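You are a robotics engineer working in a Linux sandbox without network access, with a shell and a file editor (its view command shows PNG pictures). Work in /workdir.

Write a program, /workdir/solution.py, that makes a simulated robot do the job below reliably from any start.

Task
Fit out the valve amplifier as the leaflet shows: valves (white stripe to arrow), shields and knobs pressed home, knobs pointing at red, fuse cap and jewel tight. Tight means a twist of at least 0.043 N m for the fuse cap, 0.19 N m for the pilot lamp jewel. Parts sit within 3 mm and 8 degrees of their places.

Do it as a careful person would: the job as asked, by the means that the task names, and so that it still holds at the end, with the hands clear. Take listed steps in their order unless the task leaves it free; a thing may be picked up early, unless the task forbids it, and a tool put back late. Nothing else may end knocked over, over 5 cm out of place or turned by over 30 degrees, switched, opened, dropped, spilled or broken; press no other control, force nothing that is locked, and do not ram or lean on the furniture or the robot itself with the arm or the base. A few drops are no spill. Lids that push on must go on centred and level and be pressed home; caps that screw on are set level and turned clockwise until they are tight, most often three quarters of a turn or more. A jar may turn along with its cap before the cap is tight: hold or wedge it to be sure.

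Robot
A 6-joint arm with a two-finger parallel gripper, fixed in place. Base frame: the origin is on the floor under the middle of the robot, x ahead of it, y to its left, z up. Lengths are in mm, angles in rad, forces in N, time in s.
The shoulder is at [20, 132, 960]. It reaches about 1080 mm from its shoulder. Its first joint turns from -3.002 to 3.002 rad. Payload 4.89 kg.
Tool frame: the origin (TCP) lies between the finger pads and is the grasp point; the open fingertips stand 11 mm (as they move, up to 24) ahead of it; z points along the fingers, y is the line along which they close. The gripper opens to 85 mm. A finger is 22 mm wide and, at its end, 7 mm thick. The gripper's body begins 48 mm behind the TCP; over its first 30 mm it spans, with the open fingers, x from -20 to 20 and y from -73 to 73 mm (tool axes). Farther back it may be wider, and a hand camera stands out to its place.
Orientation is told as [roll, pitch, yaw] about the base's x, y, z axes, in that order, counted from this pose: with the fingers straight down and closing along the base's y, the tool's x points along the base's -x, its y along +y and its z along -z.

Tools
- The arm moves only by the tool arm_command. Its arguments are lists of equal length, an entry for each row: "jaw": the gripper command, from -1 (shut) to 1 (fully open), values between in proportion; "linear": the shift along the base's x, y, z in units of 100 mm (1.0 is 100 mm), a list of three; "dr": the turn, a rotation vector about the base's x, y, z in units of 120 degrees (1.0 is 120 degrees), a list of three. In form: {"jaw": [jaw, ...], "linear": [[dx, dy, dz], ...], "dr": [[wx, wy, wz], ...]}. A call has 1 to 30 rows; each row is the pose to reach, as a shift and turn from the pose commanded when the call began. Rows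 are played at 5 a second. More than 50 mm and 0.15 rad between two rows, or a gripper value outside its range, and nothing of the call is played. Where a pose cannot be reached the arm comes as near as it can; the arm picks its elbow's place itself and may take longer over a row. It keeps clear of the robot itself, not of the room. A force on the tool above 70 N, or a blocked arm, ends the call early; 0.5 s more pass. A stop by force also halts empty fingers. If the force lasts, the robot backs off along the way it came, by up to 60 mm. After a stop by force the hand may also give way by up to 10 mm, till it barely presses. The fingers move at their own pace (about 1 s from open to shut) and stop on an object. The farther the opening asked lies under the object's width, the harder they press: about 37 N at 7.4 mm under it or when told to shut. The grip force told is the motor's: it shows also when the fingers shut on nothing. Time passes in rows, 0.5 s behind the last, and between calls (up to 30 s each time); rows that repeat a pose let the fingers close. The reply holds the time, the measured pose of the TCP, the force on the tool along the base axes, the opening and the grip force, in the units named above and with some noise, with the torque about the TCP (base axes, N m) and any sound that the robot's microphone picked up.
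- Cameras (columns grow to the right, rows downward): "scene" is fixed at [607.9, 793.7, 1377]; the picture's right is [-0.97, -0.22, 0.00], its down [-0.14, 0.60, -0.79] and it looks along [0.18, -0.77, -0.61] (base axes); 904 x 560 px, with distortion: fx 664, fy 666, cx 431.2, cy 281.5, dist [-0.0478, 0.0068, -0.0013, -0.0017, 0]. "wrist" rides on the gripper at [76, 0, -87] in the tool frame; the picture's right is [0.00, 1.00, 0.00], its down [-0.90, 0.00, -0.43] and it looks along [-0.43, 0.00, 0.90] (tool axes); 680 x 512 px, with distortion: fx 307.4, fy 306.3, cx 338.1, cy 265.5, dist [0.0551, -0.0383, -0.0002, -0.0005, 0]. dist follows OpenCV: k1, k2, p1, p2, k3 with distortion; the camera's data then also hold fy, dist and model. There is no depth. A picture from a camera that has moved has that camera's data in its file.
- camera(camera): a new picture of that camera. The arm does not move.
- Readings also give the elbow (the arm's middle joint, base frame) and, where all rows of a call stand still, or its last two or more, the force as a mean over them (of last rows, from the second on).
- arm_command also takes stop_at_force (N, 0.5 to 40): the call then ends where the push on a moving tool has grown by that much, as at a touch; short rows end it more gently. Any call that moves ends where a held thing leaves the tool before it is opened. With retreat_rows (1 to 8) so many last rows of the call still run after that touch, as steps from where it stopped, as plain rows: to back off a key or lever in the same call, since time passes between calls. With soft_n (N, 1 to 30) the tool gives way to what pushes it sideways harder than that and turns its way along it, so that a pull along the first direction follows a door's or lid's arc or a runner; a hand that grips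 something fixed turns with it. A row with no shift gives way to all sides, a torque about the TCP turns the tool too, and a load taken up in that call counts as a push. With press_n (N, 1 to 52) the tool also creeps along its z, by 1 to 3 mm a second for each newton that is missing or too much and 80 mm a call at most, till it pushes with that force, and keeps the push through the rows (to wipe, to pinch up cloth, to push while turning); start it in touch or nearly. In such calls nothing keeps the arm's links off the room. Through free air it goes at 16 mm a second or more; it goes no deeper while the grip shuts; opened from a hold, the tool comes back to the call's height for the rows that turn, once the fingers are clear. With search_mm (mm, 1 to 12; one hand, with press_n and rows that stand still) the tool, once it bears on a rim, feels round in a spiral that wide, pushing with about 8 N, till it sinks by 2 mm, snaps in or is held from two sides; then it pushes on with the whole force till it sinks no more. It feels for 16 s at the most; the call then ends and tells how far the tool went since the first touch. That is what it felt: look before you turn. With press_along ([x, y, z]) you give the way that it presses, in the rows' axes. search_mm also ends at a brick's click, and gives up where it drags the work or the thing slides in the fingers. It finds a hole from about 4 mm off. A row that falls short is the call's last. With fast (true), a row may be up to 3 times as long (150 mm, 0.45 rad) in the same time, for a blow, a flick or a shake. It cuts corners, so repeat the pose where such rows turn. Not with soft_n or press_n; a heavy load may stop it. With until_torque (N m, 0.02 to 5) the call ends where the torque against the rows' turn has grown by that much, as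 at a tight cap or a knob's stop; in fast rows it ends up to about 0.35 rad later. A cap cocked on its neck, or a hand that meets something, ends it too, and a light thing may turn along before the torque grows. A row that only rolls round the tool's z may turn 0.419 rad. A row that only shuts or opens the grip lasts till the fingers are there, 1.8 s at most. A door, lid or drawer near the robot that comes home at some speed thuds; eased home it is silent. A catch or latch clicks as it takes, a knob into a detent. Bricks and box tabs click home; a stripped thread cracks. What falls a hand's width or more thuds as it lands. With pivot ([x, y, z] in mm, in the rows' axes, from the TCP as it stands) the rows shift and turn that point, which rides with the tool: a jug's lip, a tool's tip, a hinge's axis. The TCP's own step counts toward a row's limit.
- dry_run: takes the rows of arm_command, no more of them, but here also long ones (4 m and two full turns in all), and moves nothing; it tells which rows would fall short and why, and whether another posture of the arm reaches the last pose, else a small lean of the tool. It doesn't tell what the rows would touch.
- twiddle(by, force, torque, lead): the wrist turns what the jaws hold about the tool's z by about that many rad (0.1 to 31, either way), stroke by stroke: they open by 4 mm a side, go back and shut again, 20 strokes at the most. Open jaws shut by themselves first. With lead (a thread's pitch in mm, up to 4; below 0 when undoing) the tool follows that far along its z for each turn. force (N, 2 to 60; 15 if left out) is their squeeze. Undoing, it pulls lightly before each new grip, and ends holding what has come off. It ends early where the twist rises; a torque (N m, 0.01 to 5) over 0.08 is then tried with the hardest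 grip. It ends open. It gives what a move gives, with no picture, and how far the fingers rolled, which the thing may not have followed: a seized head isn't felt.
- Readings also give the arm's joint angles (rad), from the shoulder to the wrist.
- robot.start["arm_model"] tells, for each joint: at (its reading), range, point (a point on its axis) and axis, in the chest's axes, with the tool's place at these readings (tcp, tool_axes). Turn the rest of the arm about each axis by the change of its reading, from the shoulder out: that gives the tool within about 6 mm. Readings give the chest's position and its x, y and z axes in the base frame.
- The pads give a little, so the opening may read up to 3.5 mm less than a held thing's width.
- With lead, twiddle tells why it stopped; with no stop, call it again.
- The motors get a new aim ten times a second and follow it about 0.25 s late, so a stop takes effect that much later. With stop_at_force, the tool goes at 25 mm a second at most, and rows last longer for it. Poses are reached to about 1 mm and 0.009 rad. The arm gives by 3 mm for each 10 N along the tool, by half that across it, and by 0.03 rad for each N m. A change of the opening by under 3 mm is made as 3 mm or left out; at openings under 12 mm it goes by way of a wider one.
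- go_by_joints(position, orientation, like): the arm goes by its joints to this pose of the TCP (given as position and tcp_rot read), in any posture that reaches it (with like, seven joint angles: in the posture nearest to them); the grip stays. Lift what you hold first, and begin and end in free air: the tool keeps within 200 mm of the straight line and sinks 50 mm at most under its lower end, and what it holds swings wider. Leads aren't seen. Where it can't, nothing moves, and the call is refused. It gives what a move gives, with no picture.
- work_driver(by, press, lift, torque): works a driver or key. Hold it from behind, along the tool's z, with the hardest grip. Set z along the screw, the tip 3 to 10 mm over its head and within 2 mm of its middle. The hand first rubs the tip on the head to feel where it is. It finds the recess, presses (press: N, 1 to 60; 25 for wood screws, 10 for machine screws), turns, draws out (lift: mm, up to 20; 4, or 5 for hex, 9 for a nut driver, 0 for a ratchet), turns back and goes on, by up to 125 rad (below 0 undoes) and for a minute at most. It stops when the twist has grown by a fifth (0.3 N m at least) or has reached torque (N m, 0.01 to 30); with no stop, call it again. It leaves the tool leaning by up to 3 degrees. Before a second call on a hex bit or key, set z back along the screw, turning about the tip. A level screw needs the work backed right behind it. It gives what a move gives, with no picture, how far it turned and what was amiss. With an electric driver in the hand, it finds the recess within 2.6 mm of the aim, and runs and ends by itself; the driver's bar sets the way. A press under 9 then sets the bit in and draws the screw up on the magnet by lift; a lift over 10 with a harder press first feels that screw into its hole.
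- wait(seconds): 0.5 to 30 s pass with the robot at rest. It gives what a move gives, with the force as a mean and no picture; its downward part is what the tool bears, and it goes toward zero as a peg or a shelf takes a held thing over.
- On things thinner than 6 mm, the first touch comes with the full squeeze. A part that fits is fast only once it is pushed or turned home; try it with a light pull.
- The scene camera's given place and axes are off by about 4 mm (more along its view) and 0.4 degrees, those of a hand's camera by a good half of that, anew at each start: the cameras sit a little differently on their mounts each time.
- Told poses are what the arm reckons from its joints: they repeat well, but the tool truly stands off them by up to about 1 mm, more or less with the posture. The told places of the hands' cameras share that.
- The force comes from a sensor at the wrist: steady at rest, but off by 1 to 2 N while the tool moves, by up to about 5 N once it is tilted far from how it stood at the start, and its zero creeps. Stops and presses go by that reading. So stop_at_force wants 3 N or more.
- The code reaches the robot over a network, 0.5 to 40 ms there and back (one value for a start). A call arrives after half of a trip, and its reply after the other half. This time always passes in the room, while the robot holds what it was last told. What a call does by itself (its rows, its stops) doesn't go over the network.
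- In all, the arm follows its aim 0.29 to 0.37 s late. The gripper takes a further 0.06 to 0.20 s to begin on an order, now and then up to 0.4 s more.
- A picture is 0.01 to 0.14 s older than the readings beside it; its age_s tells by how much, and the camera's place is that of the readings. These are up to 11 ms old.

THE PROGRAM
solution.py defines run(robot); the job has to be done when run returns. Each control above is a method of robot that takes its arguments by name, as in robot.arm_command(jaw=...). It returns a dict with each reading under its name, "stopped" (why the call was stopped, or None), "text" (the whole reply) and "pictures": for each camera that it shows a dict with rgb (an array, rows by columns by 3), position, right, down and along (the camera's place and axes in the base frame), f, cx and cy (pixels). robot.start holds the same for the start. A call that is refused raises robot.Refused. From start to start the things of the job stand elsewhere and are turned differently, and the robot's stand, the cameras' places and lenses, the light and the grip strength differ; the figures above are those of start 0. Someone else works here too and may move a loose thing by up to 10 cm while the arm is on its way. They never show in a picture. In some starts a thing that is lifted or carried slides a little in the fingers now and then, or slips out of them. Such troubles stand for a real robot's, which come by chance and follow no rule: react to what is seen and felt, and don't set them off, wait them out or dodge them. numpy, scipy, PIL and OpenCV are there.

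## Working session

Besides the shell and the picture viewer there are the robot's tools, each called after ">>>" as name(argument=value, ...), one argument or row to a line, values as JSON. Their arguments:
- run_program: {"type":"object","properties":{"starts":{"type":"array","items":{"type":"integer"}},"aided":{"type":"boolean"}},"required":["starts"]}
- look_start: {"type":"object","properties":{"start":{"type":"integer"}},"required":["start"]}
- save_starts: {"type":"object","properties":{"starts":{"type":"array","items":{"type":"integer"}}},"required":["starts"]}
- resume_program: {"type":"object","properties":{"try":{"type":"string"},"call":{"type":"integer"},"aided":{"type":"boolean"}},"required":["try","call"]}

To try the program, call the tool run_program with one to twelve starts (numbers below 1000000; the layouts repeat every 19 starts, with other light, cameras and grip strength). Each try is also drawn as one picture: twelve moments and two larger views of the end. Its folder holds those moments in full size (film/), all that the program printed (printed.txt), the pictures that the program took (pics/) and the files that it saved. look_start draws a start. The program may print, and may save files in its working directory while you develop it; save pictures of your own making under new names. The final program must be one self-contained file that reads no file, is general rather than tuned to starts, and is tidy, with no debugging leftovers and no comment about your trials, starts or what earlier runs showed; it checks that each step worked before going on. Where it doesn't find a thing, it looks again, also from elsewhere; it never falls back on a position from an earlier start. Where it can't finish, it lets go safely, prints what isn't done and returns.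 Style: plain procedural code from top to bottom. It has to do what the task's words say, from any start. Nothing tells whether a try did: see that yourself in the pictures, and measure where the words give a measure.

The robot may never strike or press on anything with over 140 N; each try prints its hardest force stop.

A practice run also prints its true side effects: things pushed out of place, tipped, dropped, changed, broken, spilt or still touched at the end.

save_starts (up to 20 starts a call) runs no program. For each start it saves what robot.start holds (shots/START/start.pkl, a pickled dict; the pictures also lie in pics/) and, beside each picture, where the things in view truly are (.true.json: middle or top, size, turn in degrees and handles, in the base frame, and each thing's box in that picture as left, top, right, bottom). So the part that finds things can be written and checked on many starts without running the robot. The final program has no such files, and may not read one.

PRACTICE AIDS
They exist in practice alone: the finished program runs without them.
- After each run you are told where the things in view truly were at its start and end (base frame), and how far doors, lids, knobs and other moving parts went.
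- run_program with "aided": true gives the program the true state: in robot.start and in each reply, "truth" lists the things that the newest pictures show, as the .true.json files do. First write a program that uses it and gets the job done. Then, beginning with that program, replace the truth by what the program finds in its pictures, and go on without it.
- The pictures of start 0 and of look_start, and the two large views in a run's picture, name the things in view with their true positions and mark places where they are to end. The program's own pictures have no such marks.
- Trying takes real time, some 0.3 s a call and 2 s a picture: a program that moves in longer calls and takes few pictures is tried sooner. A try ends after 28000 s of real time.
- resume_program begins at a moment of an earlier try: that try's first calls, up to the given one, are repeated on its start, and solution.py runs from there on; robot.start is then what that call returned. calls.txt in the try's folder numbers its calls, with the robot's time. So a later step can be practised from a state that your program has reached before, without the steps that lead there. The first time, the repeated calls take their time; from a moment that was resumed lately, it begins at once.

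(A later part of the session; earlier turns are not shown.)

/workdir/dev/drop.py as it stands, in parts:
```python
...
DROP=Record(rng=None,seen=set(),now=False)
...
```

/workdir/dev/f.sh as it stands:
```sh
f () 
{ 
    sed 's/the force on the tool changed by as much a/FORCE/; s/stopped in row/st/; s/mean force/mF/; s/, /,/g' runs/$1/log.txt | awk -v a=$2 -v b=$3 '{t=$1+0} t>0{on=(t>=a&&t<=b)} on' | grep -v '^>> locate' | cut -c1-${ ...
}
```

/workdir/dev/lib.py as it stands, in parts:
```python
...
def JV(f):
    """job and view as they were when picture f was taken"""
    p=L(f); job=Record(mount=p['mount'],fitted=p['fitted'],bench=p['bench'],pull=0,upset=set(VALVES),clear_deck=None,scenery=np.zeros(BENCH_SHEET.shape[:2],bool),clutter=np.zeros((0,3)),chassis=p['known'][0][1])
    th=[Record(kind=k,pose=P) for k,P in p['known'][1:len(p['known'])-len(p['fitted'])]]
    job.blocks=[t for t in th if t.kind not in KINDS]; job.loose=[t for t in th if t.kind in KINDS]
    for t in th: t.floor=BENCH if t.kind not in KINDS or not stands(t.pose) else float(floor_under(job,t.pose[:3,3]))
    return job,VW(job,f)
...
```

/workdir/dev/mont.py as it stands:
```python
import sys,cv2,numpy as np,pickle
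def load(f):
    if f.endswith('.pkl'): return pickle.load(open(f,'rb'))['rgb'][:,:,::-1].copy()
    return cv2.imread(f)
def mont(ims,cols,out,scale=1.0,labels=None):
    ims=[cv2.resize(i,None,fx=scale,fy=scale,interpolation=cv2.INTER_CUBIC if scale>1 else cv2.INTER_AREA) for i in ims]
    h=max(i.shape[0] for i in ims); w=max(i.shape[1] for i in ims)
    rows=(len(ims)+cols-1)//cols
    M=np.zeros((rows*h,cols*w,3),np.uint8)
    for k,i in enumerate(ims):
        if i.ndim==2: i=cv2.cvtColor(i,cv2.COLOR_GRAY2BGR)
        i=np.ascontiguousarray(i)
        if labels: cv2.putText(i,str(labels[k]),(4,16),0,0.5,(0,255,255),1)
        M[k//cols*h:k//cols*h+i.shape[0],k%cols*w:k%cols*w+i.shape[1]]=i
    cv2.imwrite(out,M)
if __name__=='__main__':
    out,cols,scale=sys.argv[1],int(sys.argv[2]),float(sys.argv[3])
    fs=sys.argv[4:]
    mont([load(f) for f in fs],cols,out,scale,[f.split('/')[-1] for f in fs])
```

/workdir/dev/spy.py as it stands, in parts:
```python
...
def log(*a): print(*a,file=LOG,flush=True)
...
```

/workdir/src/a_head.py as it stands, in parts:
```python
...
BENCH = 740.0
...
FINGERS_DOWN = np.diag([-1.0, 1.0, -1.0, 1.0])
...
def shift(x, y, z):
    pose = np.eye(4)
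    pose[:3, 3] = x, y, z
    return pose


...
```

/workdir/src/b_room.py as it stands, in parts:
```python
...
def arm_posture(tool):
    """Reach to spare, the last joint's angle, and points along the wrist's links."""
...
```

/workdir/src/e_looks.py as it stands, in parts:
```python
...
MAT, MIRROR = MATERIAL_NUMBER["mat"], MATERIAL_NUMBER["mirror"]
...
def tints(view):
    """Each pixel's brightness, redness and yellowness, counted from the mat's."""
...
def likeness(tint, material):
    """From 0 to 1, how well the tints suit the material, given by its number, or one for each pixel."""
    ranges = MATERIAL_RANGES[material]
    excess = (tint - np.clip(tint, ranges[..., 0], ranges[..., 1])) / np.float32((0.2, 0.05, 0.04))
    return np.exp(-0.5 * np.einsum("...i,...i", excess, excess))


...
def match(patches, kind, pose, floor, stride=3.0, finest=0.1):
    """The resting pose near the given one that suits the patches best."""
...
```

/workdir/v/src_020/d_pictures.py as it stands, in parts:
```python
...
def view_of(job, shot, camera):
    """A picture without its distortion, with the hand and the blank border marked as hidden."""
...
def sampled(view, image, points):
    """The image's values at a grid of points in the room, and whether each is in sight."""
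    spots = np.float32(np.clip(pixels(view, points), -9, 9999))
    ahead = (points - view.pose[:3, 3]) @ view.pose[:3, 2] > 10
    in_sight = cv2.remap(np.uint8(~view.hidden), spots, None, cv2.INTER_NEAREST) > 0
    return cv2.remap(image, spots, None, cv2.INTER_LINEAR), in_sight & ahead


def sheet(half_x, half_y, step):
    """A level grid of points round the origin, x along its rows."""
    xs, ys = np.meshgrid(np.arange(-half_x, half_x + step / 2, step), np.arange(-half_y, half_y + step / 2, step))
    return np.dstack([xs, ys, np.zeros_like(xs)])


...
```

>>> run_program(
  starts=[57,58,59,61],
  aided=true,
)

```text
start 57: the program ran to its end; ended at 3283 s after 1268 calls; force stops 0; side effects: none; picture: runs/022_start57/film.png
truly, at the start (base frame, mm): amplifier chassis middle [856.0, 202.0, 801.0], turned 87.0 degrees; mains fuse middle [686.0, 50.0, 760.0], turned -84.0 degrees; preamp valve middle [706.0, 303.0, 781.0], turned -66.0 degrees; preamp valve middle [705.0, 123.0, 781.0], turned -126.0 degrees; valve shield middle [794.0, -62.0, 773.0], turned -118.0 degrees; valve shield middle [680.0, -184.0, 773.0], turned -76.0 degrees; power valve middle [707.0, 363.0, 790.0], turned -106.0 degrees; power valve middle [705.0, 183.0, 790.0], turned -51.0 degrees; rectifier valve middle [706.0, 243.0, 797.0], turned -116.0 degrees; fuse cap middle [639.0, 144.0, 748.0], turned -155.0 degrees; pilot lamp jewel middle [618.0, -61.0, 748.0], turned -74.0 degrees; pointer knob middle [640.0, 361.0, 748.0], turned -46.0 degrees; pointer knob middle [634.0, 288.0, 748.0], turned -139.0 degrees; pointer knob middle [641.0, 206.0, 748.0], turned -16.0 degrees; fuse block middle [686.0, 50.0, 748.0], turned -84.0 degrees; valve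 block middle [706.0, 243.0, 750.0], turned -91.0 degrees
truly, at the end (base frame, mm): amplifier chassis middle [856.0, 202.0, 801.0], turned 87.0 degrees; mains fuse middle [686.0, 50.0, 760.0], turned -84.0 degrees; valve shield middle [853.0, 127.0, 829.0], turned -175.0 degrees; valve shield middle [850.0, 57.0, 829.0], turned -59.0 degrees; power valve middle [857.0, 197.0, 830.0], turned 89.0 degrees; power valve middle [802.0, 245.0, 811.0], turned 104.0 degrees; rectifier valve middle [706.0, 243.0, 797.0], turned -116.0 degrees; fuse cap middle [639.0, 144.0, 748.0], turned -155.0 degrees; pilot lamp jewel middle [618.0, -61.0, 748.0], turned -74.0 degrees; pointer knob middle [640.0, 361.0, 748.0], turned -46.0 degrees; pointer knob middle [634.0, 288.0, 748.0], turned -139.0 degrees; pointer knob middle [641.0, 206.0, 748.0], turned -16.0 degrees; valve block middle [706.0, 243.0, 750.0], turned -91.0 degrees; fuse block middle [686.0, 50.0, 748.0], turned -84.0 degrees; white patch lead middle [705.0, 550.0, 743.0]
Not done: part 6 of 13, a power valve.
Not done: part 7 of 13, a rectifier valve.
Not done: part 8 of 13, a fuse.
Not done: part 9 of 13, a fuse cap.
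Not done: part 10 of 13, a jewel.
Not done: part 11 of 13, a knob.
Not done: part 12 of 13, a knob.
Not done: part 13 of 13, a knob.
DROP preamp valve 183.3; FAILED preamp valve 186.0; deck None; survey 243.1 ; aside pre ; 508.8 travel<carry heard: thud; DROP power valve 511.8; FAILED power valve 514.8; deck None; survey 571.0 ; DROP power valve 683.5; FAILED power valve 686.5; deck ('power valve [831.1 253.4 810.6] t85 err [-0.6 -1.4 -2.1 -0.   5.8]', np.float64(0.81)); NOGRASP; deck ('power valve [830.8 254.3 810.6] t84 err [-0.5 -1.6 -2.9 -0.   7.3]', np.float64(0.8)); NOGRASP; deck ('power valve [830.3 252.8 810.7] t90 err [ 0.2 -0.2  0.1  0.   1.4]', np.float64(0.82)); NOGRASP; deck ('power valve [830.3 252.1 810.6] t88 err [ 0.2  0.4 -0.4  0.   2.6]', np.float64(0.81)); NOGRASP; deck ('power valve [830.2 253.3 810.7] t90 err [ 0.2 -0.3  0.2  0.   1.1]', np.float64(0.82)); NOGRASP; survey 863.3 ; misplaced power valve [896.2 696.3 756.1] t91 err [ -96.5 -420.6   55.5    0.    -0.1]; gone power valve [-108.  -388.8   55.5    0.    -0.1] 889.5; deck ('power valve [830.7 253.9 810.6] t89 err [-0.4 -0.2 -0.3 -0.   2.3]', np.float64(0.82)); NOGRASP; deck ('power valve [773.3 238.5 817.7] t98 err [ 0.3  0.2 -2.6 -0.  -7.1]', np.float64(0.77)); NOGRASP; deck ('power valve [830.3 253.1 810.4] t82 err [ 0.2 -1.3 -3.6 -0.   9.2]', np.float64(0.78)); NOGRASP; deck ('power valve [830.8 253.8 810.6] t88 err [-0.4 -0.3 -0.4 -0.   2.6]', np.float64(0.82)); NOGRASP; deck ('power valve [774.1 240.1 820.6] t101 err [-0.9  1.6 -4.1 -0.  -9.7]', np.float64(0.76)); NOGRASP; survey 1072.2 ; misplaced power valve [779.6 416 | cpu 844

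start 58: the program ran to its end; ended at 932 s after 364 calls; force stops 0; side effects: none; picture: runs/022_start58/film.png
truly, at the start (base frame, mm): amplifier chassis middle [950.0, 146.0, 801.0], turned -95.0 degrees; mains fuse middle [679.0, 206.0, 760.0], turned -71.0 degrees; preamp valve middle [785.0, 322.0, 781.0], turned -63.0 degrees; preamp valve middle [792.0, 142.0, 781.0], turned -123.0 degrees; valve shield middle [772.0, 67.0, 773.0], turned 38.0 degrees; valve shield middle [781.0, -57.0, 773.0], turned 89.0 degrees; power valve middle [817.0, 496.0, 755.0], turned 130.0 degrees; power valve middle [790.0, 202.0, 790.0], turned -48.0 degrees; rectifier valve middle [788.0, 262.0, 797.0], turned -113.0 degrees; fuse cap middle [682.0, 121.0, 748.0], turned -175.0 degrees; pilot lamp jewel middle [675.0, -17.0, 748.0], turned -2.0 degrees; pointer knob middle [701.0, 436.0, 748.0], turned -48.0 degrees; pointer knob middle [678.0, 355.0, 748.0], turned -105.0 degrees; pointer knob middle [684.0, 276.0, 748.0], turned -21.0 degrees
truly, at the end (base frame, mm): amplifier chassis middle [950.0, 146.0, 801.0], turned -95.0 degrees; mains fuse middle [679.0, 206.0, 760.0], turned -71.0 degrees; preamp valve middle [958.0, 221.0, 821.0], turned -92.0 degrees; valve shield middle [726.0, 37.0, 761.0], turned 84.0 degrees; valve shield middle [964.0, 290.0, 829.0], turned 114.0 degrees; power valve middle [817.0, 496.0, 755.0], turned 130.0 degrees; power valve middle [790.0, 202.0, 790.0], turned -48.0 degrees; rectifier valve middle [788.0, 262.0, 797.0], turned -113.0 degrees; fuse cap middle [682.0, 121.0, 748.0], turned -175.0 degrees; pilot lamp jewel middle [675.0, -17.0, 748.0], turned -2.0 degrees; pointer knob middle [701.0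, 436.0, 748.0], turned -48.0 degrees; pointer knob middle [678.0, 355.0, 748.0], turned -105.0 degrees; pointer knob middle [684.0, 276.0, 748.0], turned -21.0 degrees; fuse block middle [679.0, 206.0, 748.0], turned -71.0 degrees; valve block middle [788.0, 262.0, 750.0], turned -88.0 degrees
Not done: part 4 of 13, a shield.
Not done: part 5 of 13, a power valve.
Not done: part 6 of 13, a power valve.
Not done: part 7 of 13, a rectifier valve.
Not done: part 8 of 13, a fuse.
Not done: part 9 of 13, a fuse cap.
Not done: part 10 of 13, a jewel.
Not done: part 11 of 13, a knob.
Not done: part 12 of 13, a knob.
Not done: part 13 of 13, a knob.
inhand shield [ -9.7  -8.5 -19.9   0.   29.4] 301.4; FAILED shield 336.4; gone shield [-25.7   2.3 -12.    0.   90. ] 339.7; survey 372.4 ; misplaced shield [ 693.6 -388.2  740. ] t0 err [ 34.2 425.  -12.    0.   90. ]; 392.7 travel<look_at the forearm leant on something, up to 50 N | stops so far: 1 | stopped in row 16: the arm was blocked (forearm on someth; gone shield [ 34.2 425.  -12.    0.   90. ] 392.7; 393.8 travel<look_from the forearm leant on something, up to 62 N | hardest press of base, trunk or arm so far: 52 N | stops so far: 2 | stoppe; survey 422.4 ; misplaced shield [ 913.5 -411.2  740. ] t0 err [-185.7  448.   -12.     0.    90. ]; 443.6 travel<look_at the forearm leant on something, up to 50 N | hardest press of base, trunk or arm so far: 52 N | stops so far: 3 | stoppe; gone shield [-185.7  448.   -12.     0.    90. ] 443.6; survey 479.0 ; misplaced shield [ 726.7 -382.7  740. ] t0 err [  1.1 419.4 -12.    0.   90. ]; 504.5 travel<look_at the forearm leant on something, up to 28 N | hardest press of base, trunk or arm so far: 52 N | stops so far: 4 | stoppe; gone shield [  1.1 419.4 -12.    0.   90. ] 504.5; survey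 539.7 ; misplaced shield [ 914.6 -399.8  740. ] t0 err [-186.8  436.6  -12.     0.    90. ]; 563.5 travel<look_at the forearm leant on something, up to 55 N | hardest press of base, trunk or arm so far: 52 N | stops so far: 5 | stoppe; gone shield [-186.8  436.6  -12.     0.    90. ] 563.5; survey 600.2 ; misplaced shield [ 957.3 -412.6  740. ] | cpu 240

start 59: the program ran to its end; ended at 1940 s after 828 calls; force stops 0; side effects: none; picture: runs/022_start59/film.png
truly, at the start (base frame, mm): amplifier chassis middle [902.0, 35.0, 801.0], turned -85.0 degrees; mains fuse middle [619.0, 42.0, 760.0], turned -93.0 degrees; preamp valve middle [703.0, 168.0, 781.0], turned -64.0 degrees; preamp valve middle [706.0, -12.0, 781.0], turned -124.0 degrees; valve shield middle [751.0, -160.0, 773.0], turned -80.0 degrees; valve shield middle [800.0, -226.0, 773.0], turned 25.0 degrees; power valve middle [742.0, 331.0, 755.0], turned 23.0 degrees; power valve middle [705.0, 48.0, 790.0], turned -49.0 degrees; rectifier valve middle [704.0, 108.0, 797.0], turned -114.0 degrees; fuse cap middle [636.0, -102.0, 748.0], turned 26.0 degrees; pilot lamp jewel middle [748.0, -78.0, 748.0], turned -103.0 degrees; pointer knob middle [632.0, 298.0, 748.0], turned 147.0 degrees; pointer knob middle [625.0, 175.0, 748.0], turned -144.0 degrees; pointer knob middle [622.0, 119.0, 748.0], turned -2.0 degrees; fuse block middle [619.0, 42.0, 748.0], turned -93.0 degrees; valve block middle [704.0, 108.0, 750.0], turned -89.0 degrees
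truly, at the end (base frame, mm): amplifier chassis middle [902.0, 35.0, 801.0], turned -85.0 degrees; preamp valve middle [889.0, 179.0, 821.0], turned -85.0 degrees; preamp valve middle [895.0, 110.0, 821.0], turned -82.0 degrees; valve shield middle [895.0, 110.0, 829.0], turned -134.0 degrees; valve shield middle [888.0, 179.0, 829.0], turned 53.0 degrees; power valve middle [902.0, 40.0, 830.0], turned -84.0 degrees; power valve middle [908.0, -25.0, 830.0], turned -82.0 degrees; rectifier valve middle [915.0, -99.0, 837.0], turned -85.0 degrees; fuse cap middle [854.0, -105.0, 816.0], turned 41.0 degrees; pilot lamp jewel middle [848.0, -35.0, 807.0], turned -81.0 degrees; pointer knob middle [844.0, 40.0, 807.0], turned -86.0 degrees; pointer knob middle [832.0, 169.0, 807.0], turned -84.0 degrees; pointer knob middle [838.0, 104.0, 807.0], turned -86.0 degrees; fuse block middle [619.0, 42.0, 748.0], turned -93.0 degrees; valve block middle [704.0, 108.0, 750.0], turned -89.0 degrees
DROP preamp valve 121.2; FAILED preamp valve 124.1; deck None; survey 179.3 ; aside pre ; aside pre ; DROP power valve 552.0; FAILED power valve 555.1; deck ('power valve [845.9  49.8 811. ] t91 err [-0.5  0.4  1.4  0.   0.2]', np.float64(0.86)); deck None; survey 671.9 ; aside pow ; aside pow ; DROP power valve 878.6; FAILED power valve 881.8; deck ('power valve [981.5   7.4 810.6] t82 err [ 0.1  4.3 -3.7  0.   9. ]', np.float64(0.82)); deck None; survey 1052.6 ; aside pow ; DROP knob 1625.6; FAILED knob 1628.2; deck ('knob [812.1 170.6 797.5] t0 err [ 0.3 -0.5  0.5 -6.9  8. ]', np.float64(0.74)); deck None; survey 1737.1  | cpu 180

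start 61: the program ran to its end; ended at 4476 s after 1778 calls; force stops 0; side effects: none; picture: runs/022_start61/film.png
truly, at the start (base frame, mm): amplifier chassis middle [811.0, 227.0, 801.0], turned -87.0 degrees; mains fuse middle [588.0, 245.0, 760.0], turned -90.0 degrees; preamp valve middle [662.0, 380.0, 781.0], turned -65.0 degrees; preamp valve middle [662.0, 200.0, 781.0], turned -125.0 degrees; valve shield middle [647.0, 114.0, 773.0], turned -95.0 degrees; valve shield middle [783.0, -86.0, 773.0], turned -99.0 degrees; power valve middle [662.0, 440.0, 790.0], turned -105.0 degrees; power valve middle [662.0, 260.0, 790.0], turned -50.0 degrees; rectifier valve middle [662.0, 320.0, 797.0], turned -115.0 degrees; fuse cap middle [609.0, 65.0, 748.0], turned -89.0 degrees; pilot lamp jewel middle [716.0, -18.0, 748.0], turned 80.0 degrees; pointer knob middle [651.0, 506.0, 748.0], turned 126.0 degrees; pointer knob middle [585.0, 349.0, 748.0], turned -116.0 degrees; pointer knob middle [605.0, 298.0, 748.0], turned 10.0 degrees
truly, at the end (base frame, mm): amplifier chassis middle [811.0, 227.0, 801.0], turned -87.0 degrees; mains fuse middle [588.0, 245.0, 760.0], turned -90.0 degrees; preamp valve middle [804.0, 372.0, 821.0], turned -86.0 degrees; preamp valve middle [807.0, 302.0, 821.0], turned -86.0 degrees; valve shield middle [807.0, 302.0, 829.0], turned 103.0 degrees; valve shield middle [803.0, 372.0, 829.0], turned -68.0 degrees; power valve middle [811.0, 232.0, 830.0], turned -85.0 degrees; power valve middle [845.0, 199.0, 811.0], turned 87.0 degrees; rectifier valve middle [662.0, 320.0, 797.0], turned -115.0 degrees; fuse cap middle [601.0, 63.0, 748.0], turned -82.0 degrees; pilot lamp jewel middle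 [716.0, -18.0, 748.0], turned 80.0 degrees; pointer knob middle [651.0, 506.0, 748.0], turned 126.0 degrees; pointer knob middle [585.0, 349.0, 748.0], turned -116.0 degrees; pointer knob middle [605.0, 298.0, 748.0], turned 10.0 degrees; fuse block middle [588.0, 245.0, 748.0], turned -90.0 degrees; valve block middle [662.0, 320.0, 750.0], turned -90.0 degrees
Not done: part 6 of 13, a power valve.
Not done: part 7 of 13, a rectifier valve.
Not done: part 8 of 13, a fuse.
Not done: part 9 of 13, a fuse cap.
Not done: part 10 of 13, a jewel.
Not done: part 11 of 13, a knob.
Not done: part 12 of 13, a knob.
Not done: part 13 of 13, a knob.
DROP preamp valve 122.5; FAILED preamp valve 125.3; deck None; survey 181.0 ; aside pre ; 397.3 travel<carry heard: thud; DROP shield 400.8; FAILED shield 403.9; deck None; survey 459.8 ; 578.5 travel<carry the forearm leant on something, up to 57 N | hardest press of base, trunk or arm so far: 55 N | stops so far: 1 | stoppe; 580.0 travel<carry the forearm leant on something, up to 24 N | hardest press of base, trunk or arm so far: 55 N | stops so far: 2 | stoppe; 587.1 let_go<put_down the forearm leant on something, up to 71 N | hardest press of base, trunk or arm so far: 64 N | stops so far: 3 | stoppe; aside shi DOUBT; deck None; survey 701.2 ['jewel']; aside shi ; DROP shield 785.6; FAILED shield 788.7; deck ('shield [780.7   2.6 816.5] t92 err [-10.7 -28.7 -54.6  -0.   -1.5]', np.float64(0.26)); deck ('shield [780.6   3.2 815.7] t91 err [-10.7 -29.3 -54.3  -0.   -0.7]', np.float64(0.26)); deck ('shield [780.    3.2 815.7] t91 err [-10.1 -29.3 -54.3  -0.   -0.7]', np.float64(0.26)); deck ('shield [763.2   0.1 815.5] t90 err [-11.1 -30.6 -54.2  -0.   -0.5]', np.float64(0.29)); deck ('shield [780.4   3.3 816.1] t91 err [-11.  -29.7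 -54.5   0.   -1.1]', np.float64(0.26)); survey 1013.0 ; 1072.3 travel<carry the forearm leant on something, up to 78 N | hardest press of base, trunk or arm so far: 77 N | stops so far: 4 | stoppe; 1073.7 travel<carry the forearm leant on something, up to 58 N | hardest press of base, trunk or arm so far: 77 N | stops so far: 5 | stoppe; 1079.9  | cpu 989
```

```bash
cd /workdir; . dev/f.sh; f 022_start58 288 340 190; echo; grep -h 'leant' runs/022_start58/log.txt runs/022_start61/log.txt | grep -v NOTE | sed 's/, /,/g' | cut -c1-100 | head -14; grep -l leant runs/0[01]*/log.txt runs/020*/log.txt; f 014_start37 128 140 190
```

```text
290.0 travel<take 9  [772.3,66.8,840.4] e [0.3,-0.3,0.5] 0.003 F [0.2,0.1,0.7] Tz -0.01 op 54.0 
PIC 40 close
>> still_there 0.1s (True,)
291.2 move<take 2  [772.0,67.0,835.6] e [0.0,-0.1,0.7] 0.003 F [0.8,-0.3,0.8] Tz 0.03 op 54.0 
293.8 take<fit 6 {'stop_at_force': 8} [772.1,67.1,792.0] e [0.1,-0.0,0.1] 0.003 F [0.1,0.6,0.9] Tz 0.0 op 54.0 
296.0 set_fingers<take 1  [772.1,67.1,792.2] e [0.1,-0.0,0.3] 0.005 F [0.2,0.3,1.3] Tz 0.01 op 40.9 
297.5 move<take 4  [772.0,67.1,814.0] e [0.0,-0.0,0.1] 0.005 F [0.1,0.9,-1.0] Tz -0.01 op 40.9 
301.4 travel<carry 16  [957.7,219.9,924.8] e [-0.8,-0.4,0.9] 0.011 F [-2.0,-3.4,1.5] Tz 0.03 op 39.5 
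PIC 41 held
INHAND [ -9.7  -8.5 -19.9   0.   29.4]
NOTE inhand shield [ -9.7  -8.5 -19.9   0.   29.4] 301.4
302.7 move<feel_into 2  [957.6,220.0,924.4] e [-1.1,-0.5,2.5] 0.01 F [-2.0,-3.0,2.8] Tz 0.04 op 39.5 
304.4 feel_into<fit 21 {'stop_at_force': 5} [959.4,221.7,910.8] e [0.7,1.2,63.9] 0.003 F [-0.5,-1.2,0.1] Tz 0.03 op 39.5 st 5: FORCEs was asked; the commanded pose now lies on the ro
306.7 press<feel_into 8 {'press_n': 7} [959.1,220.8,908.5] e [-0.6,-1.3,-2.3] 0.006 F [-3.2,-2.5,5.4] Tz 0.01 op 39.5 
308.4 press<feel_into 5 {'press_n': 7} [959.2,220.5,908.1] e [0.3,-0.5,-0.4] 0.005 F [-3.8,-3.5,5.0] Tz 0.02 op 39.5 
314.8 press<feel_into 6 {'press_n': 10,'search_mm': 4} [952.5,216.6,901.2] e [-6.7,-3.9,-6.9] 0.037 F [-0.4,-1.7,1.6] Tz 0.04 op 39.5 the tool went since the first touch: [-6.8,-4.0,-6.7] | 
316.4 press<feel_into 5 {'press_n': 7} [952.7,216.7,900.8] e [-0.1,-0.2,-0.4] 0.004 F [-2.9,-2.5,6.4] Tz 0.02 op 39.5 
317.9 press<feel_into 4 {'press_n': 1} [952.5,217.4,901.1] e [-0.0,0.5,0.3] 0.003 F [-1.3,-2.0,1.5] Tz 0.03 op 39.5 
321.4 press<press_home 14 {'press_n': 25} [953.9,218.3,891.8] e [1.3,0.6,-9.3] 0.014 F [-2.5,-0.4,21.8] Tz 0.0 op 39.5 
323.3 press<press_home 6 {'press_n': 1} [953.2,218.9,891.6] e [-0.6,0.1,-0.2] 0.01 F [0.1,-0.5,2.4] Tz 0.02 op 39.5 
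327.2 travel<carry 15  [751.8,34.6,867.4] e [-0.6,0.0,-0.5] 0.003 F [1.5,0.8,0.1] Tz -0.02 op 39.5 
328.3 move<feel_into 2  [751.7,34.5,865.3] e [-0.7,-0.1,-0.6] 0.003 F [0.7,0.2,0.3] Tz 0.01 op 39.5 
333.2 feel_into<put_down 21 {'stop_at_force': 5} [752.5,34.6,792.2] e [0.1,0.0,1.3] 0.006 F [0.2,0.3,4.7] Tz 0.01 op 39.5 
334.9 set_fingers<let_go 1  [752.4,34.6,792.3] e [-0.0,0.0,1.4] 0.004 F [0.3,0.2,0.7] Tz 0.02 op 48.8 
336.4 let_go<put_down 4  [752.0,34.6,835.5] e [-0.4,0.1,-2.8] 0.0 F [0.0,0.3,-0.4] Tz -0.01 op 48.8 
NOTE FAILED shield 336.4
>> fit 0.6s (None,'cost 1.4 tilt 10')
339.7 travel<look_at 9  [829.3,37.7,881.9] e [-0.0,-0.5,1.1] 0.0 F [0.3,0.4,-1.0] Tz 0.0 op 74.9 
PIC 42 at
NOTE gone shield [-25.7   2.3 -12.    0.   90. ] 339.7
>> look_closely 0.1s (None,'shield [753.4  34.5 740. ] t0 err [-25.7   2.3 -12.    0.   90. ]')

392.7 travel<look_at 20  [783.1,-338.6,920.1] e [24.7,89.3,39.3] 0.239 F [1.4,0.3,-1.1] Tz 0.0 op 74
393.8 travel<look_from 26  [783.3,-337.7,925.1] e [73.3,-698.7,-74.9] 0.206 F [0.7,0.9,-0.6] Tz -0.0
398.2 travel<look_from 18  [602.7,111.2,939.7] e [-0.5,0.4,-0.3] 0.008 F [0.0,0.3,1.3] Tz 0.0 op 84.
443.6 travel<look_at 20  [946.0,-342.8,919.7] e [-5.4,86.6,38.9] 0.198 F [0.1,0.0,0.5] Tz -0.01 op 7
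504.5 travel<look_at 20  [811.5,-322.5,919.8] e [18.9,98.0,39.0] 0.231 F [-0.1,-0.5,-1.1] Tz -0.01 o
563.5 travel<look_at 18  [954.4,-341.3,920.2] e [-4.7,59.3,19.4] 0.104 F [-0.4,0.4,0.5] Tz 0.0 op 74
625.2 travel<look_at 21  [975.4,-349.0,919.2] e [-8.2,75.7,38.4] 0.167 F [-0.9,0.7,1.2] Tz -0.02 op 
685.9 travel<look_at 20  [803.6,-323.8,920.6] e [19.9,92.8,39.8] 0.218 F [0.9,-0.4,-0.9] Tz -0.02 op
744.8 travel<look_at 19  [945.8,-338.5,919.9] e [-4.1,70.7,39.1] 0.134 F [0.3,0.4,-0.1] Tz -0.04 op 
806.4 travel<look_at 24  [991.3,-352.6,971.6] e [-4.3,65.4,0.8] 0.194 F [-0.1,1.0,1.6] Tz -0.08 op 7
865.6 travel<look_at 20  [870.2,-315.7,920.0] e [9.3,110.3,39.2] 0.255 F [1.2,0.6,-1.4] Tz -0.03 op 
925.0 travel<look_at 20  [951.2,-342.1,918.3] e [-5.6,83.1,37.5] 0.186 F [0.2,0.1,0.7] Tz -0.03 op 7
578.5 travel<carry 42  [685.1,-75.2,869.7] e [-6.1,59.3,1.5] 0.726 F [-1.5,3.2,1.0] Tz 0.1 op 40.0 t
580.0 travel<carry 13  [688.9,-82.4,870.0] e [-22.2,51.1,1.8] 0.623 F [-1.1,2.3,0.1] Tz 0.05 op 40.0
128.1 move<take 2  [703.3,-78.0,832.6] e [-0.1,0.8,-0.7] 0.005 F [0.5,-0.2,0.0] Tz 0.02 op 54.3 
130.7 take<fit 6 {'stop_at_force': 8} [703.5,-79.1,791.1] e [0.1,-0.3,0.8] 0.005 F [-0.3,0.0,0.5] Tz 0.04 op 54.3 
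132.0 set_fingers<take 1  [703.5,-79.1,791.2] e [0.1,-0.3,0.9] 0.009 F [-0.5,0.2,1.2] Tz 0.02 op 40.5 
133.5 move<take 4  [703.6,-79.2,812.7] e [0.2,-0.5,0.4] 0.009 F [-0.3,0.3,-0.1] Tz 0.01 op 39.5 
137.7 travel<carry 17  [887.1,151.1,911.0] e [-0.4,-0.7,0.7] 0.007 F [-0.4,-0.4,-0.2] Tz 0.01 op 39.5 
PIC 19 held
INHAND [  1.2  -0.7 -21.7  -0.    0.7]
NOTE inhand shield [  1.2  -0.7 -21.7  -0.    0.7] 137.7
139.0 move<feel_into 2  [888.0,151.4,909.1] e [0.5,-0.2,0.1] 0.006 F [-0.1,0.2,-0.3] Tz 0.02 op 39.5 
```

View /workdir/runs/022_start58/film.png

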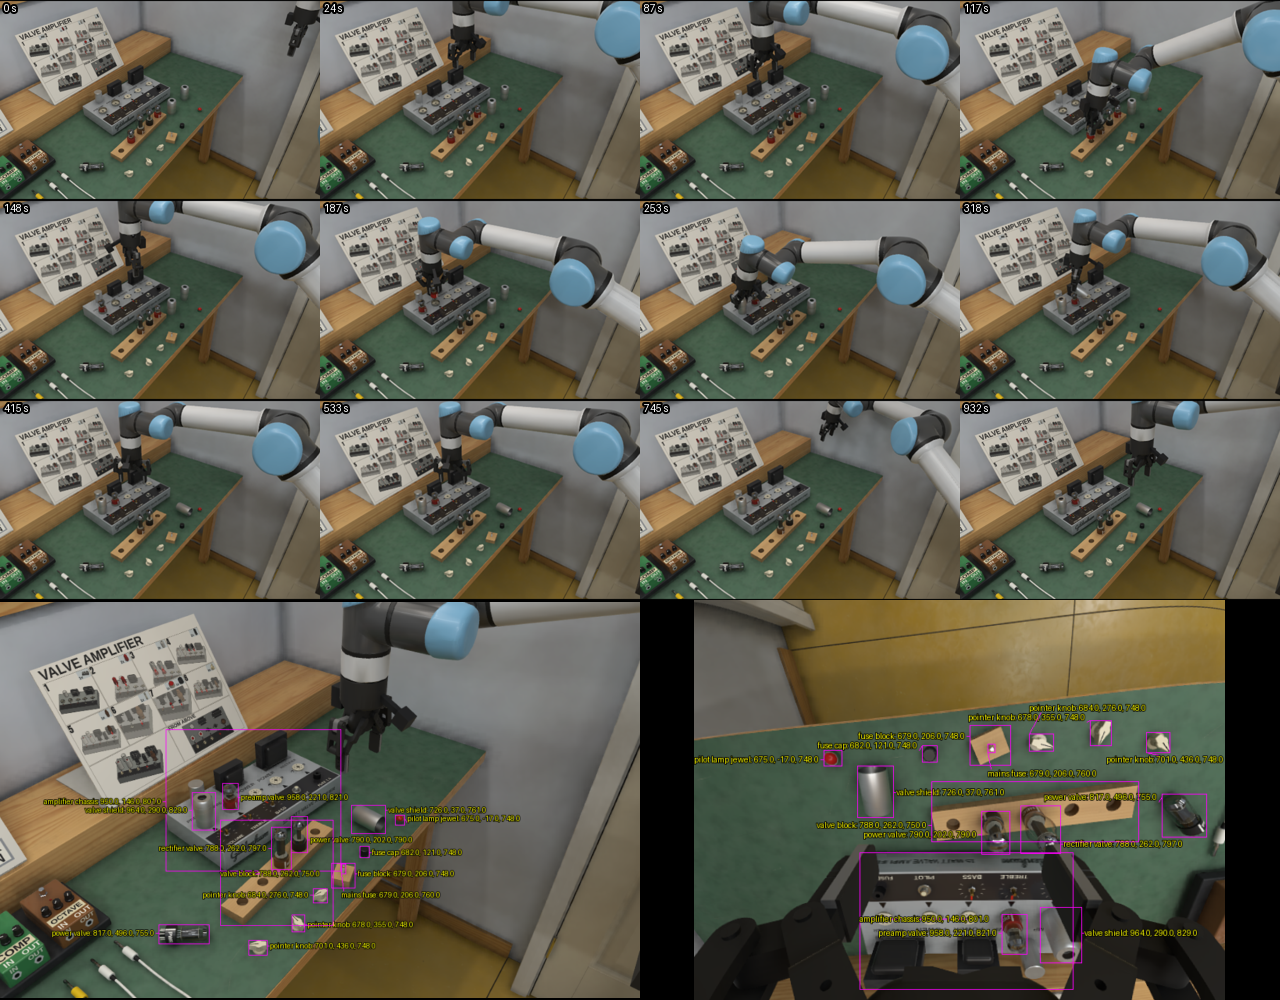

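```bash
cd /workdir && grep -n ' 29[3-9]\.' runs/022_start58/calls.txt | cut -c1-300 | head; python - <<'E'
import glob,re
for f in sorted(glob.glob('/workdir/runs/01[14]_*/log.txt')+glob.glob('/workdir/runs/02*/log.txt')):
    L=[l for l in open(f) if re.match(r'\d+\.\d ',l)]
    for a,b,c in zip(L,L[1:],L[2:]):
        if 'set_fingers<take' in b and 'take<' in a:
            op=lambda l:float(l.split(' op ')[1].split()[0]); dt=float(b.split()[0])-float(a.split()[0])
            if abs(op(b)-op(c))>0.35 or dt>1.9: print(f[14:26],b.split()[0],round(dt,1),op(a),op(b),op(c))
E
cd dev; cat > t38.py <<'E'
from lib import *
ims=[];lab=[]
for s in range(19):
    st=L(f'../shots/{s}/start.pkl'); job=Record(reply=st); v=view_of(job,st['pictures']['scene'],'scene')
    grid=sheet(700,1000,5.)+(600,0,BENCH); rgb,ins=sampled(v,v.rgb,grid); mat=sampled(v,likeness(tints(v),MAT),grid)[0]*ins
    im=np.uint8(rgb[...,::-1]*ins[...,None]); m=cv2.blur(mat,(5,5))>.8; im[m&~ndimage.binary_erosion(m)]=(0,255,255); im[200-90,::4]=(0,0,255)
    ims.append(np.ascontiguousarray(im.transpose(1,0,2)[::-1,::-1])); lab.append(str(s))
mont(ims,5,'../v/a.png',.85,lab)
E
python t38.py
```

```text
134:134 293.8 s arm_command
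135:135 296.0 s arm_command
136:136 297.5 s arm_command
011_start10/ 77.3 2.1 54.3 39.9 39.9
011_start10/ 301.3 2.1 54.3 39.5 39.5
011_start10/ 328.4 2.1 54.0 40.3 40.3
011_start10/ 508.7 2.1 52.1 38.8 38.8
011_start12/ 187.5 2.1 54.1 40.8 40.8
011_start2/l 133.8 2.1 54.4 40.4 40.4
011_start2/l 311.3 2.1 51.6 38.4 38.4
011_start2/l 361.2 1.4 32.9 0.0 32.9
011_start3/l 188.1 2.1 54.1 41.2 41.2
011_start6/l 138.5 2.0 54.1 40.1 40.1
011_start6/l 333.2 2.0 51.7 38.4 38.4
014_start23/ 174.5 2.1 54.1 40.3 40.3
014_start23/ 203.7 2.0 54.1 41.3 41.3
014_start24/ 151.6 2.1 54.3 40.0 40.0
014_start24/ 178.5 2.1 53.7 40.8 40.8
014_start24/ 495.9 2.0 52.1 38.1 38.1
014_start26/ 325.3 2.0 54.1 40.8 40.8
014_start26/ 570.1 2.2 52.4 38.4 38.4
014_start27/ 176.1 2.0 54.1 40.0 40.0
014_start27/ 329.0 2.0 52.0 38.4 38.4
014_start30/ 161.2 1.3 28.8 14.4 13.9
014_start30/ 724.0 2.0 52.3 38.4 38.4
014_start32/ 113.8 1.5 41.6 28.1 27.5
014_start32/ 169.9 2.0 54.0 40.9 40.9
014_start33/ 233.6 2.2 53.5 41.3 41.3
014_start33/ 261.4 2.0 54.0 41.3 41.3
014_start34/ 127.5 2.0 54.4 41.1 41.1
014_start34/ 314.3 2.0 52.0 38.4 38.4
014_start36/ 183.6 2.1 54.1 41.2 41.2
014_start37/ 132.0 1.3 54.3 40.5 39.5
014_start37/ 282.3 2.2 54.0 39.5 39.5
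014_start37/ 313.5 2.0 53.6 41.2 41.2
014_start47/ 151.3 2.1 54.0 40.7 40.7
020_start33/ 608.9 2.0 52.1 37.9 37.9
020_start33/ 662.6 1.2 20.4 6.5 6.0
020_start33/ 931.9 1.5 28.1 13.9 14.4
020_start38/ 175.1 1.9 54.1 41.2 41.2
020_start41/ 303.2 2.1 54.0 40.4 40.4
020_start41/ 459.2 2.2 51.6 38.0 38.0
020_start43/ 203.7 2.0 54.0 40.7 40.7
020_start43/ 388.1 2.2 52.6 38.2 38.2
020_start45/ 365.7 2.1 53.9 40.7 40.7
020_start48/ 124.9 2.1 52.1 38.9 38.9
020_start48/ 548.3 2.1 43.6 29.0 29.0
020_start48/ 589.7 2.1 51.5 38.0 38.0
020_start49/ 549.1 2.0 54.0 40.0 40.0
020_start49/ 581.6 2.0 54.0 40.0 40.0
020_start49/ 736.2 2.0 52.1 38.1 38.1
020_start49/ 861.8 1.3 19.9 6.4 5.9
020_start50/ 485.4 2.2 52.1 37.9 37.9
020_start52/ 248.4 2.1 54.1 41.1 41.1
020_start54/ 199.5 2.1 54.0 40.4 40.4
020_start54/ 403.3 1.9 32.8 19.2 19.2
020_start55/ 286.3 1.4 43.2 28.8 0.0
020_start56/ 196.6 2.0 54.1 41.1 41.1
020_start56/ 402.9 2.2 52.0 38.0 38.0
022_start57/ 392.6 1.9 54.4 41.1 41.1
022_start58/ 237.2 2.0 54.3 41.2 41.2
022_start58/ 296.0 2.2 54.0 40.9 40.9
022_start59/ 427.8 2.1 54.4 40.3 40.3
022_start59/ 485.8 2.0 54.1 39.7 39.7
022_start59/ 709.9 2.2 44.2 29.1 29.1
022_start61/ 494.3 1.9 54.0 41.0 41.0
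022_start61/ 824.1 1.6 54.0 0.0 54.0
022_start61/ 861.8 1.7 54.0 0.0 54.0
022_start61/ 900.1 1.6 54.0 0.0 54.4
022_start61/ 939.1 1.6 54.4 0.0 54.0
022_start61/ 977.6 1.7 54.0 0.0 54.0
022_start61/ 1107.3 1.6 54.0 0.0 54.4
022_start61/ 1216.7 2.1 54.4 39.6 39.6
```

View /workdir/v/a.png

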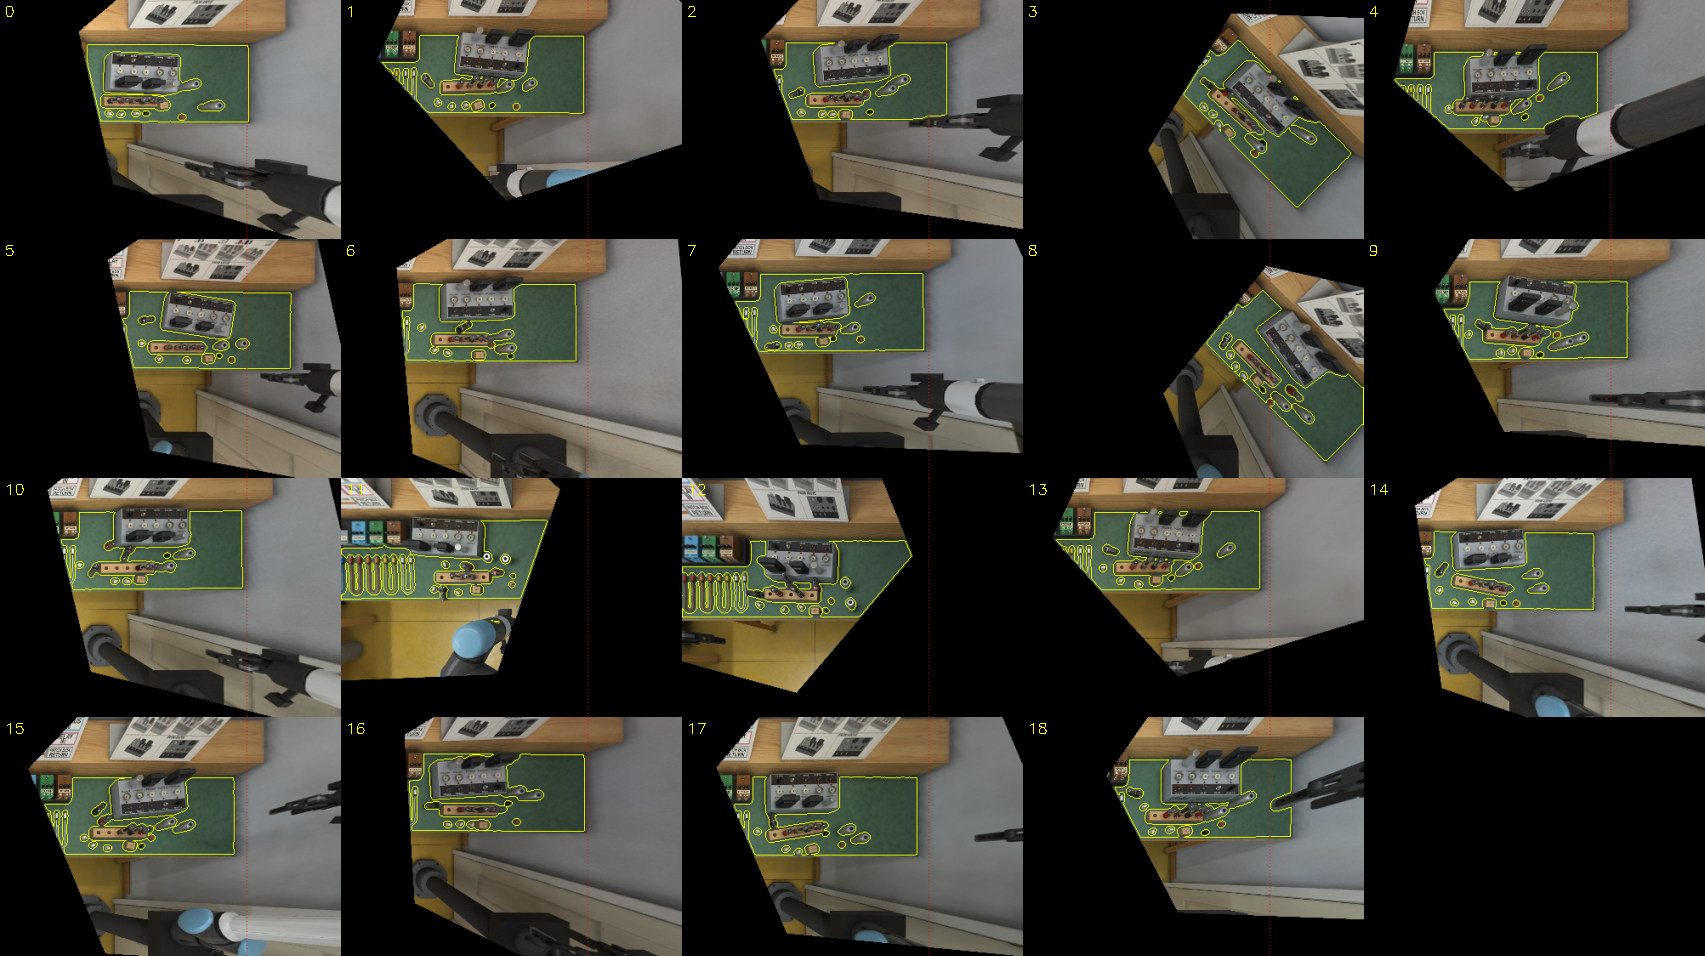

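```bash
cd /workdir/dev && export OMP_NUM_THREADS=1; grep NOTE ../runs/022_start61/log.txt | sed -n '24,75p' | sed 's/NOTE //; s/np.float64//' | cut -c1-90 | tr '\n' ';'; cat > t39.py <<'E'
from lib import *
ims=[];lab=[]
for d in sys.argv[1:]:
    d='../runs/'+d; T=open(d+'/log.txt').read().split('\n'); drop=False
    for l in T:
        if l.startswith('NOTE DROP') or 'left the tool' in l and 'carry' in l: drop=l[5:]
        if drop and l.startswith('PIC') and 'watch' in l:
            n=int(l.split()[1])
            for k in (1,):
                job,v=JV(d+'/s%03dwatch.pkl'%(n+k)); ims.append(np.uint8(255*(v.rgb[:400,...,::-1]/255)**.8).copy()); lab.append(d[-2:]+' %d '%n+drop[:25])
            drop=False
mont(ims,4,'../v/a.png',.62,lab)
print(arm_posture(shift(783,-338.6,920)@FINGERS_DOWN).links[-1],arm_posture(shift(946,-342.8,920)@FINGERS_DOWN).links[-1],arm_posture(shift(811,-322.5,920)@FINGERS_DOWN).links[-1])
E
python t39.py 022_start57 022_start59 022_start61
```

```text
deck ('shield [780.4   3.3 816.1] t91 err [-11.  -29.7 -54.5   0.   -1.1]', (0.26));survey 1013.0 ;1072.3 travel<carry the forearm leant on something, up to 78 N | hardest press of base, tr;1073.7 travel<carry the forearm leant on something, up to 58 N | hardest press of base, tr;1079.9 let_go<put_down the forearm leant on something, up to 53 N | hardest press of base,;aside shi DOUBT;1081.2 travel<look_from the forearm leant on something, up to 33 N | hardest press of base;1082.4 travel<look_from the forearm leant on something, up to 21 N | hardest press of base;1084.1 travel<look_from the forearm leant on something, up to 18 N | hardest press of base;deck ('shield [715.3 281.9 893.9] t92 err [ 57.8  77.6 -63.5   0.  -92.4]', (0.55));deck None;survey 1166.3 ;aside shi ;DROP power valve 1307.6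;FAILED power valve 1310.5;deck None;survey 1366.9 ;DROP power valve 1467.6;FAILED power valve 1470.6;deck ('power valve [816.1 195.7 811.2] t91 err [-0.3  3.4  0.5 -0.   1.6]', (0.83));deck ('power valve [815.5 196.5 810.7] t88 err [ 0.3  3.4 -0.6  0.   4.6]', (0.83));NOGRASP;deck ('power valve [816.1 196.6 810.7] t89 err [-0.2  4.  -0.3  0.   4.1]', (0.85));deck ('power valve [816.1 195.7 810.9] t90 err [-0.3  3.5  0.   0.   3.2]', (0.83));NOGRASP;deck ('power valve [816.2 197.4 811.4] t92 err [-0.3  3.2  0.7 -0.   0.9]', (0.84));survey 1736.9 ['power valve'];deck ('power valve [816.1 196.1 811. ] t91 err [-0.4  3.5  0.5 -0.   2. ]', (0.84));deck ('power valve [816.1 196.7 810.9] t91 err [-0.4  3.4  0.5 -0.   2.3]', (0.83));deck ('power valve [877.5 200.6 810.4] t82 err [-3.5  3.8 -3.6 -0.  11.2]', (0.76));deck ('power valve [816.1 195.6 810.7] t90 err [-0.4  3.6  0.2  0.   3.2]', (0.83));NOGRASP;deck ('power valve [816.3 196.1 810.9] t90 err [-0.5  3.6  0.3  0.   2.6]', (0.84));NOGRASP;survey 2022.6 ['power valve'];deck ('power valve [816.1 195.  811.1] t91 err [-0.3  4.4  0.5 -0.   1.9]', (0.85));deck ('power valve [816.2 195.8 811.4] t92 err [-0.3  3.7  0.7  0.   0.9]', (0.83));NOGRASP;deck ('power valve [816.2 197.5 811.3] t92 err [-0.3  4.1  0.6 -0.   1.3]', (0.85));deck ('power valve [816.2 196.9 811.1] t91 err [-0.3  3.5  0.6  0.   1.8]', (0.84));NOGRASP;deck ('power valve [816.2 194.7 810.8] t90 err [-0.3  4.4  0.   0.   3.3]', (0.82));NOGRASP;survey 2292.4 ['power valve'];deck ('power valve [816.  196.3 810.8] t90 err [-0.2  3.5  0.3 -0.   2.8]', (0.86));deck ('power valve [816.2 196.7 811.3] t92 err [-0.3  2.9  0.5 -0.   1.5]', (0.84));NOGRASP;deck ('power valve [814.9 196.2 810.8] t90 err [0.9 3.6 0.3 0.  2.9]', (0.83));NOGRASP;deck ('power valve [816.2 197.6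 811. ] t91 err [-0.3  4.1  0.7 -0.   1.6]', (0.85));deck ('power valve [816.2 195.6 810.9] t91 err [-0.4  4.2  0.4 -0.   2.3]', (0.83));NOGRASP;[ 624.45 -391.68 1162.  ] [ 793.26 -410.82 1162.  ] [ 654.48 -381.3  1162.  ]
```

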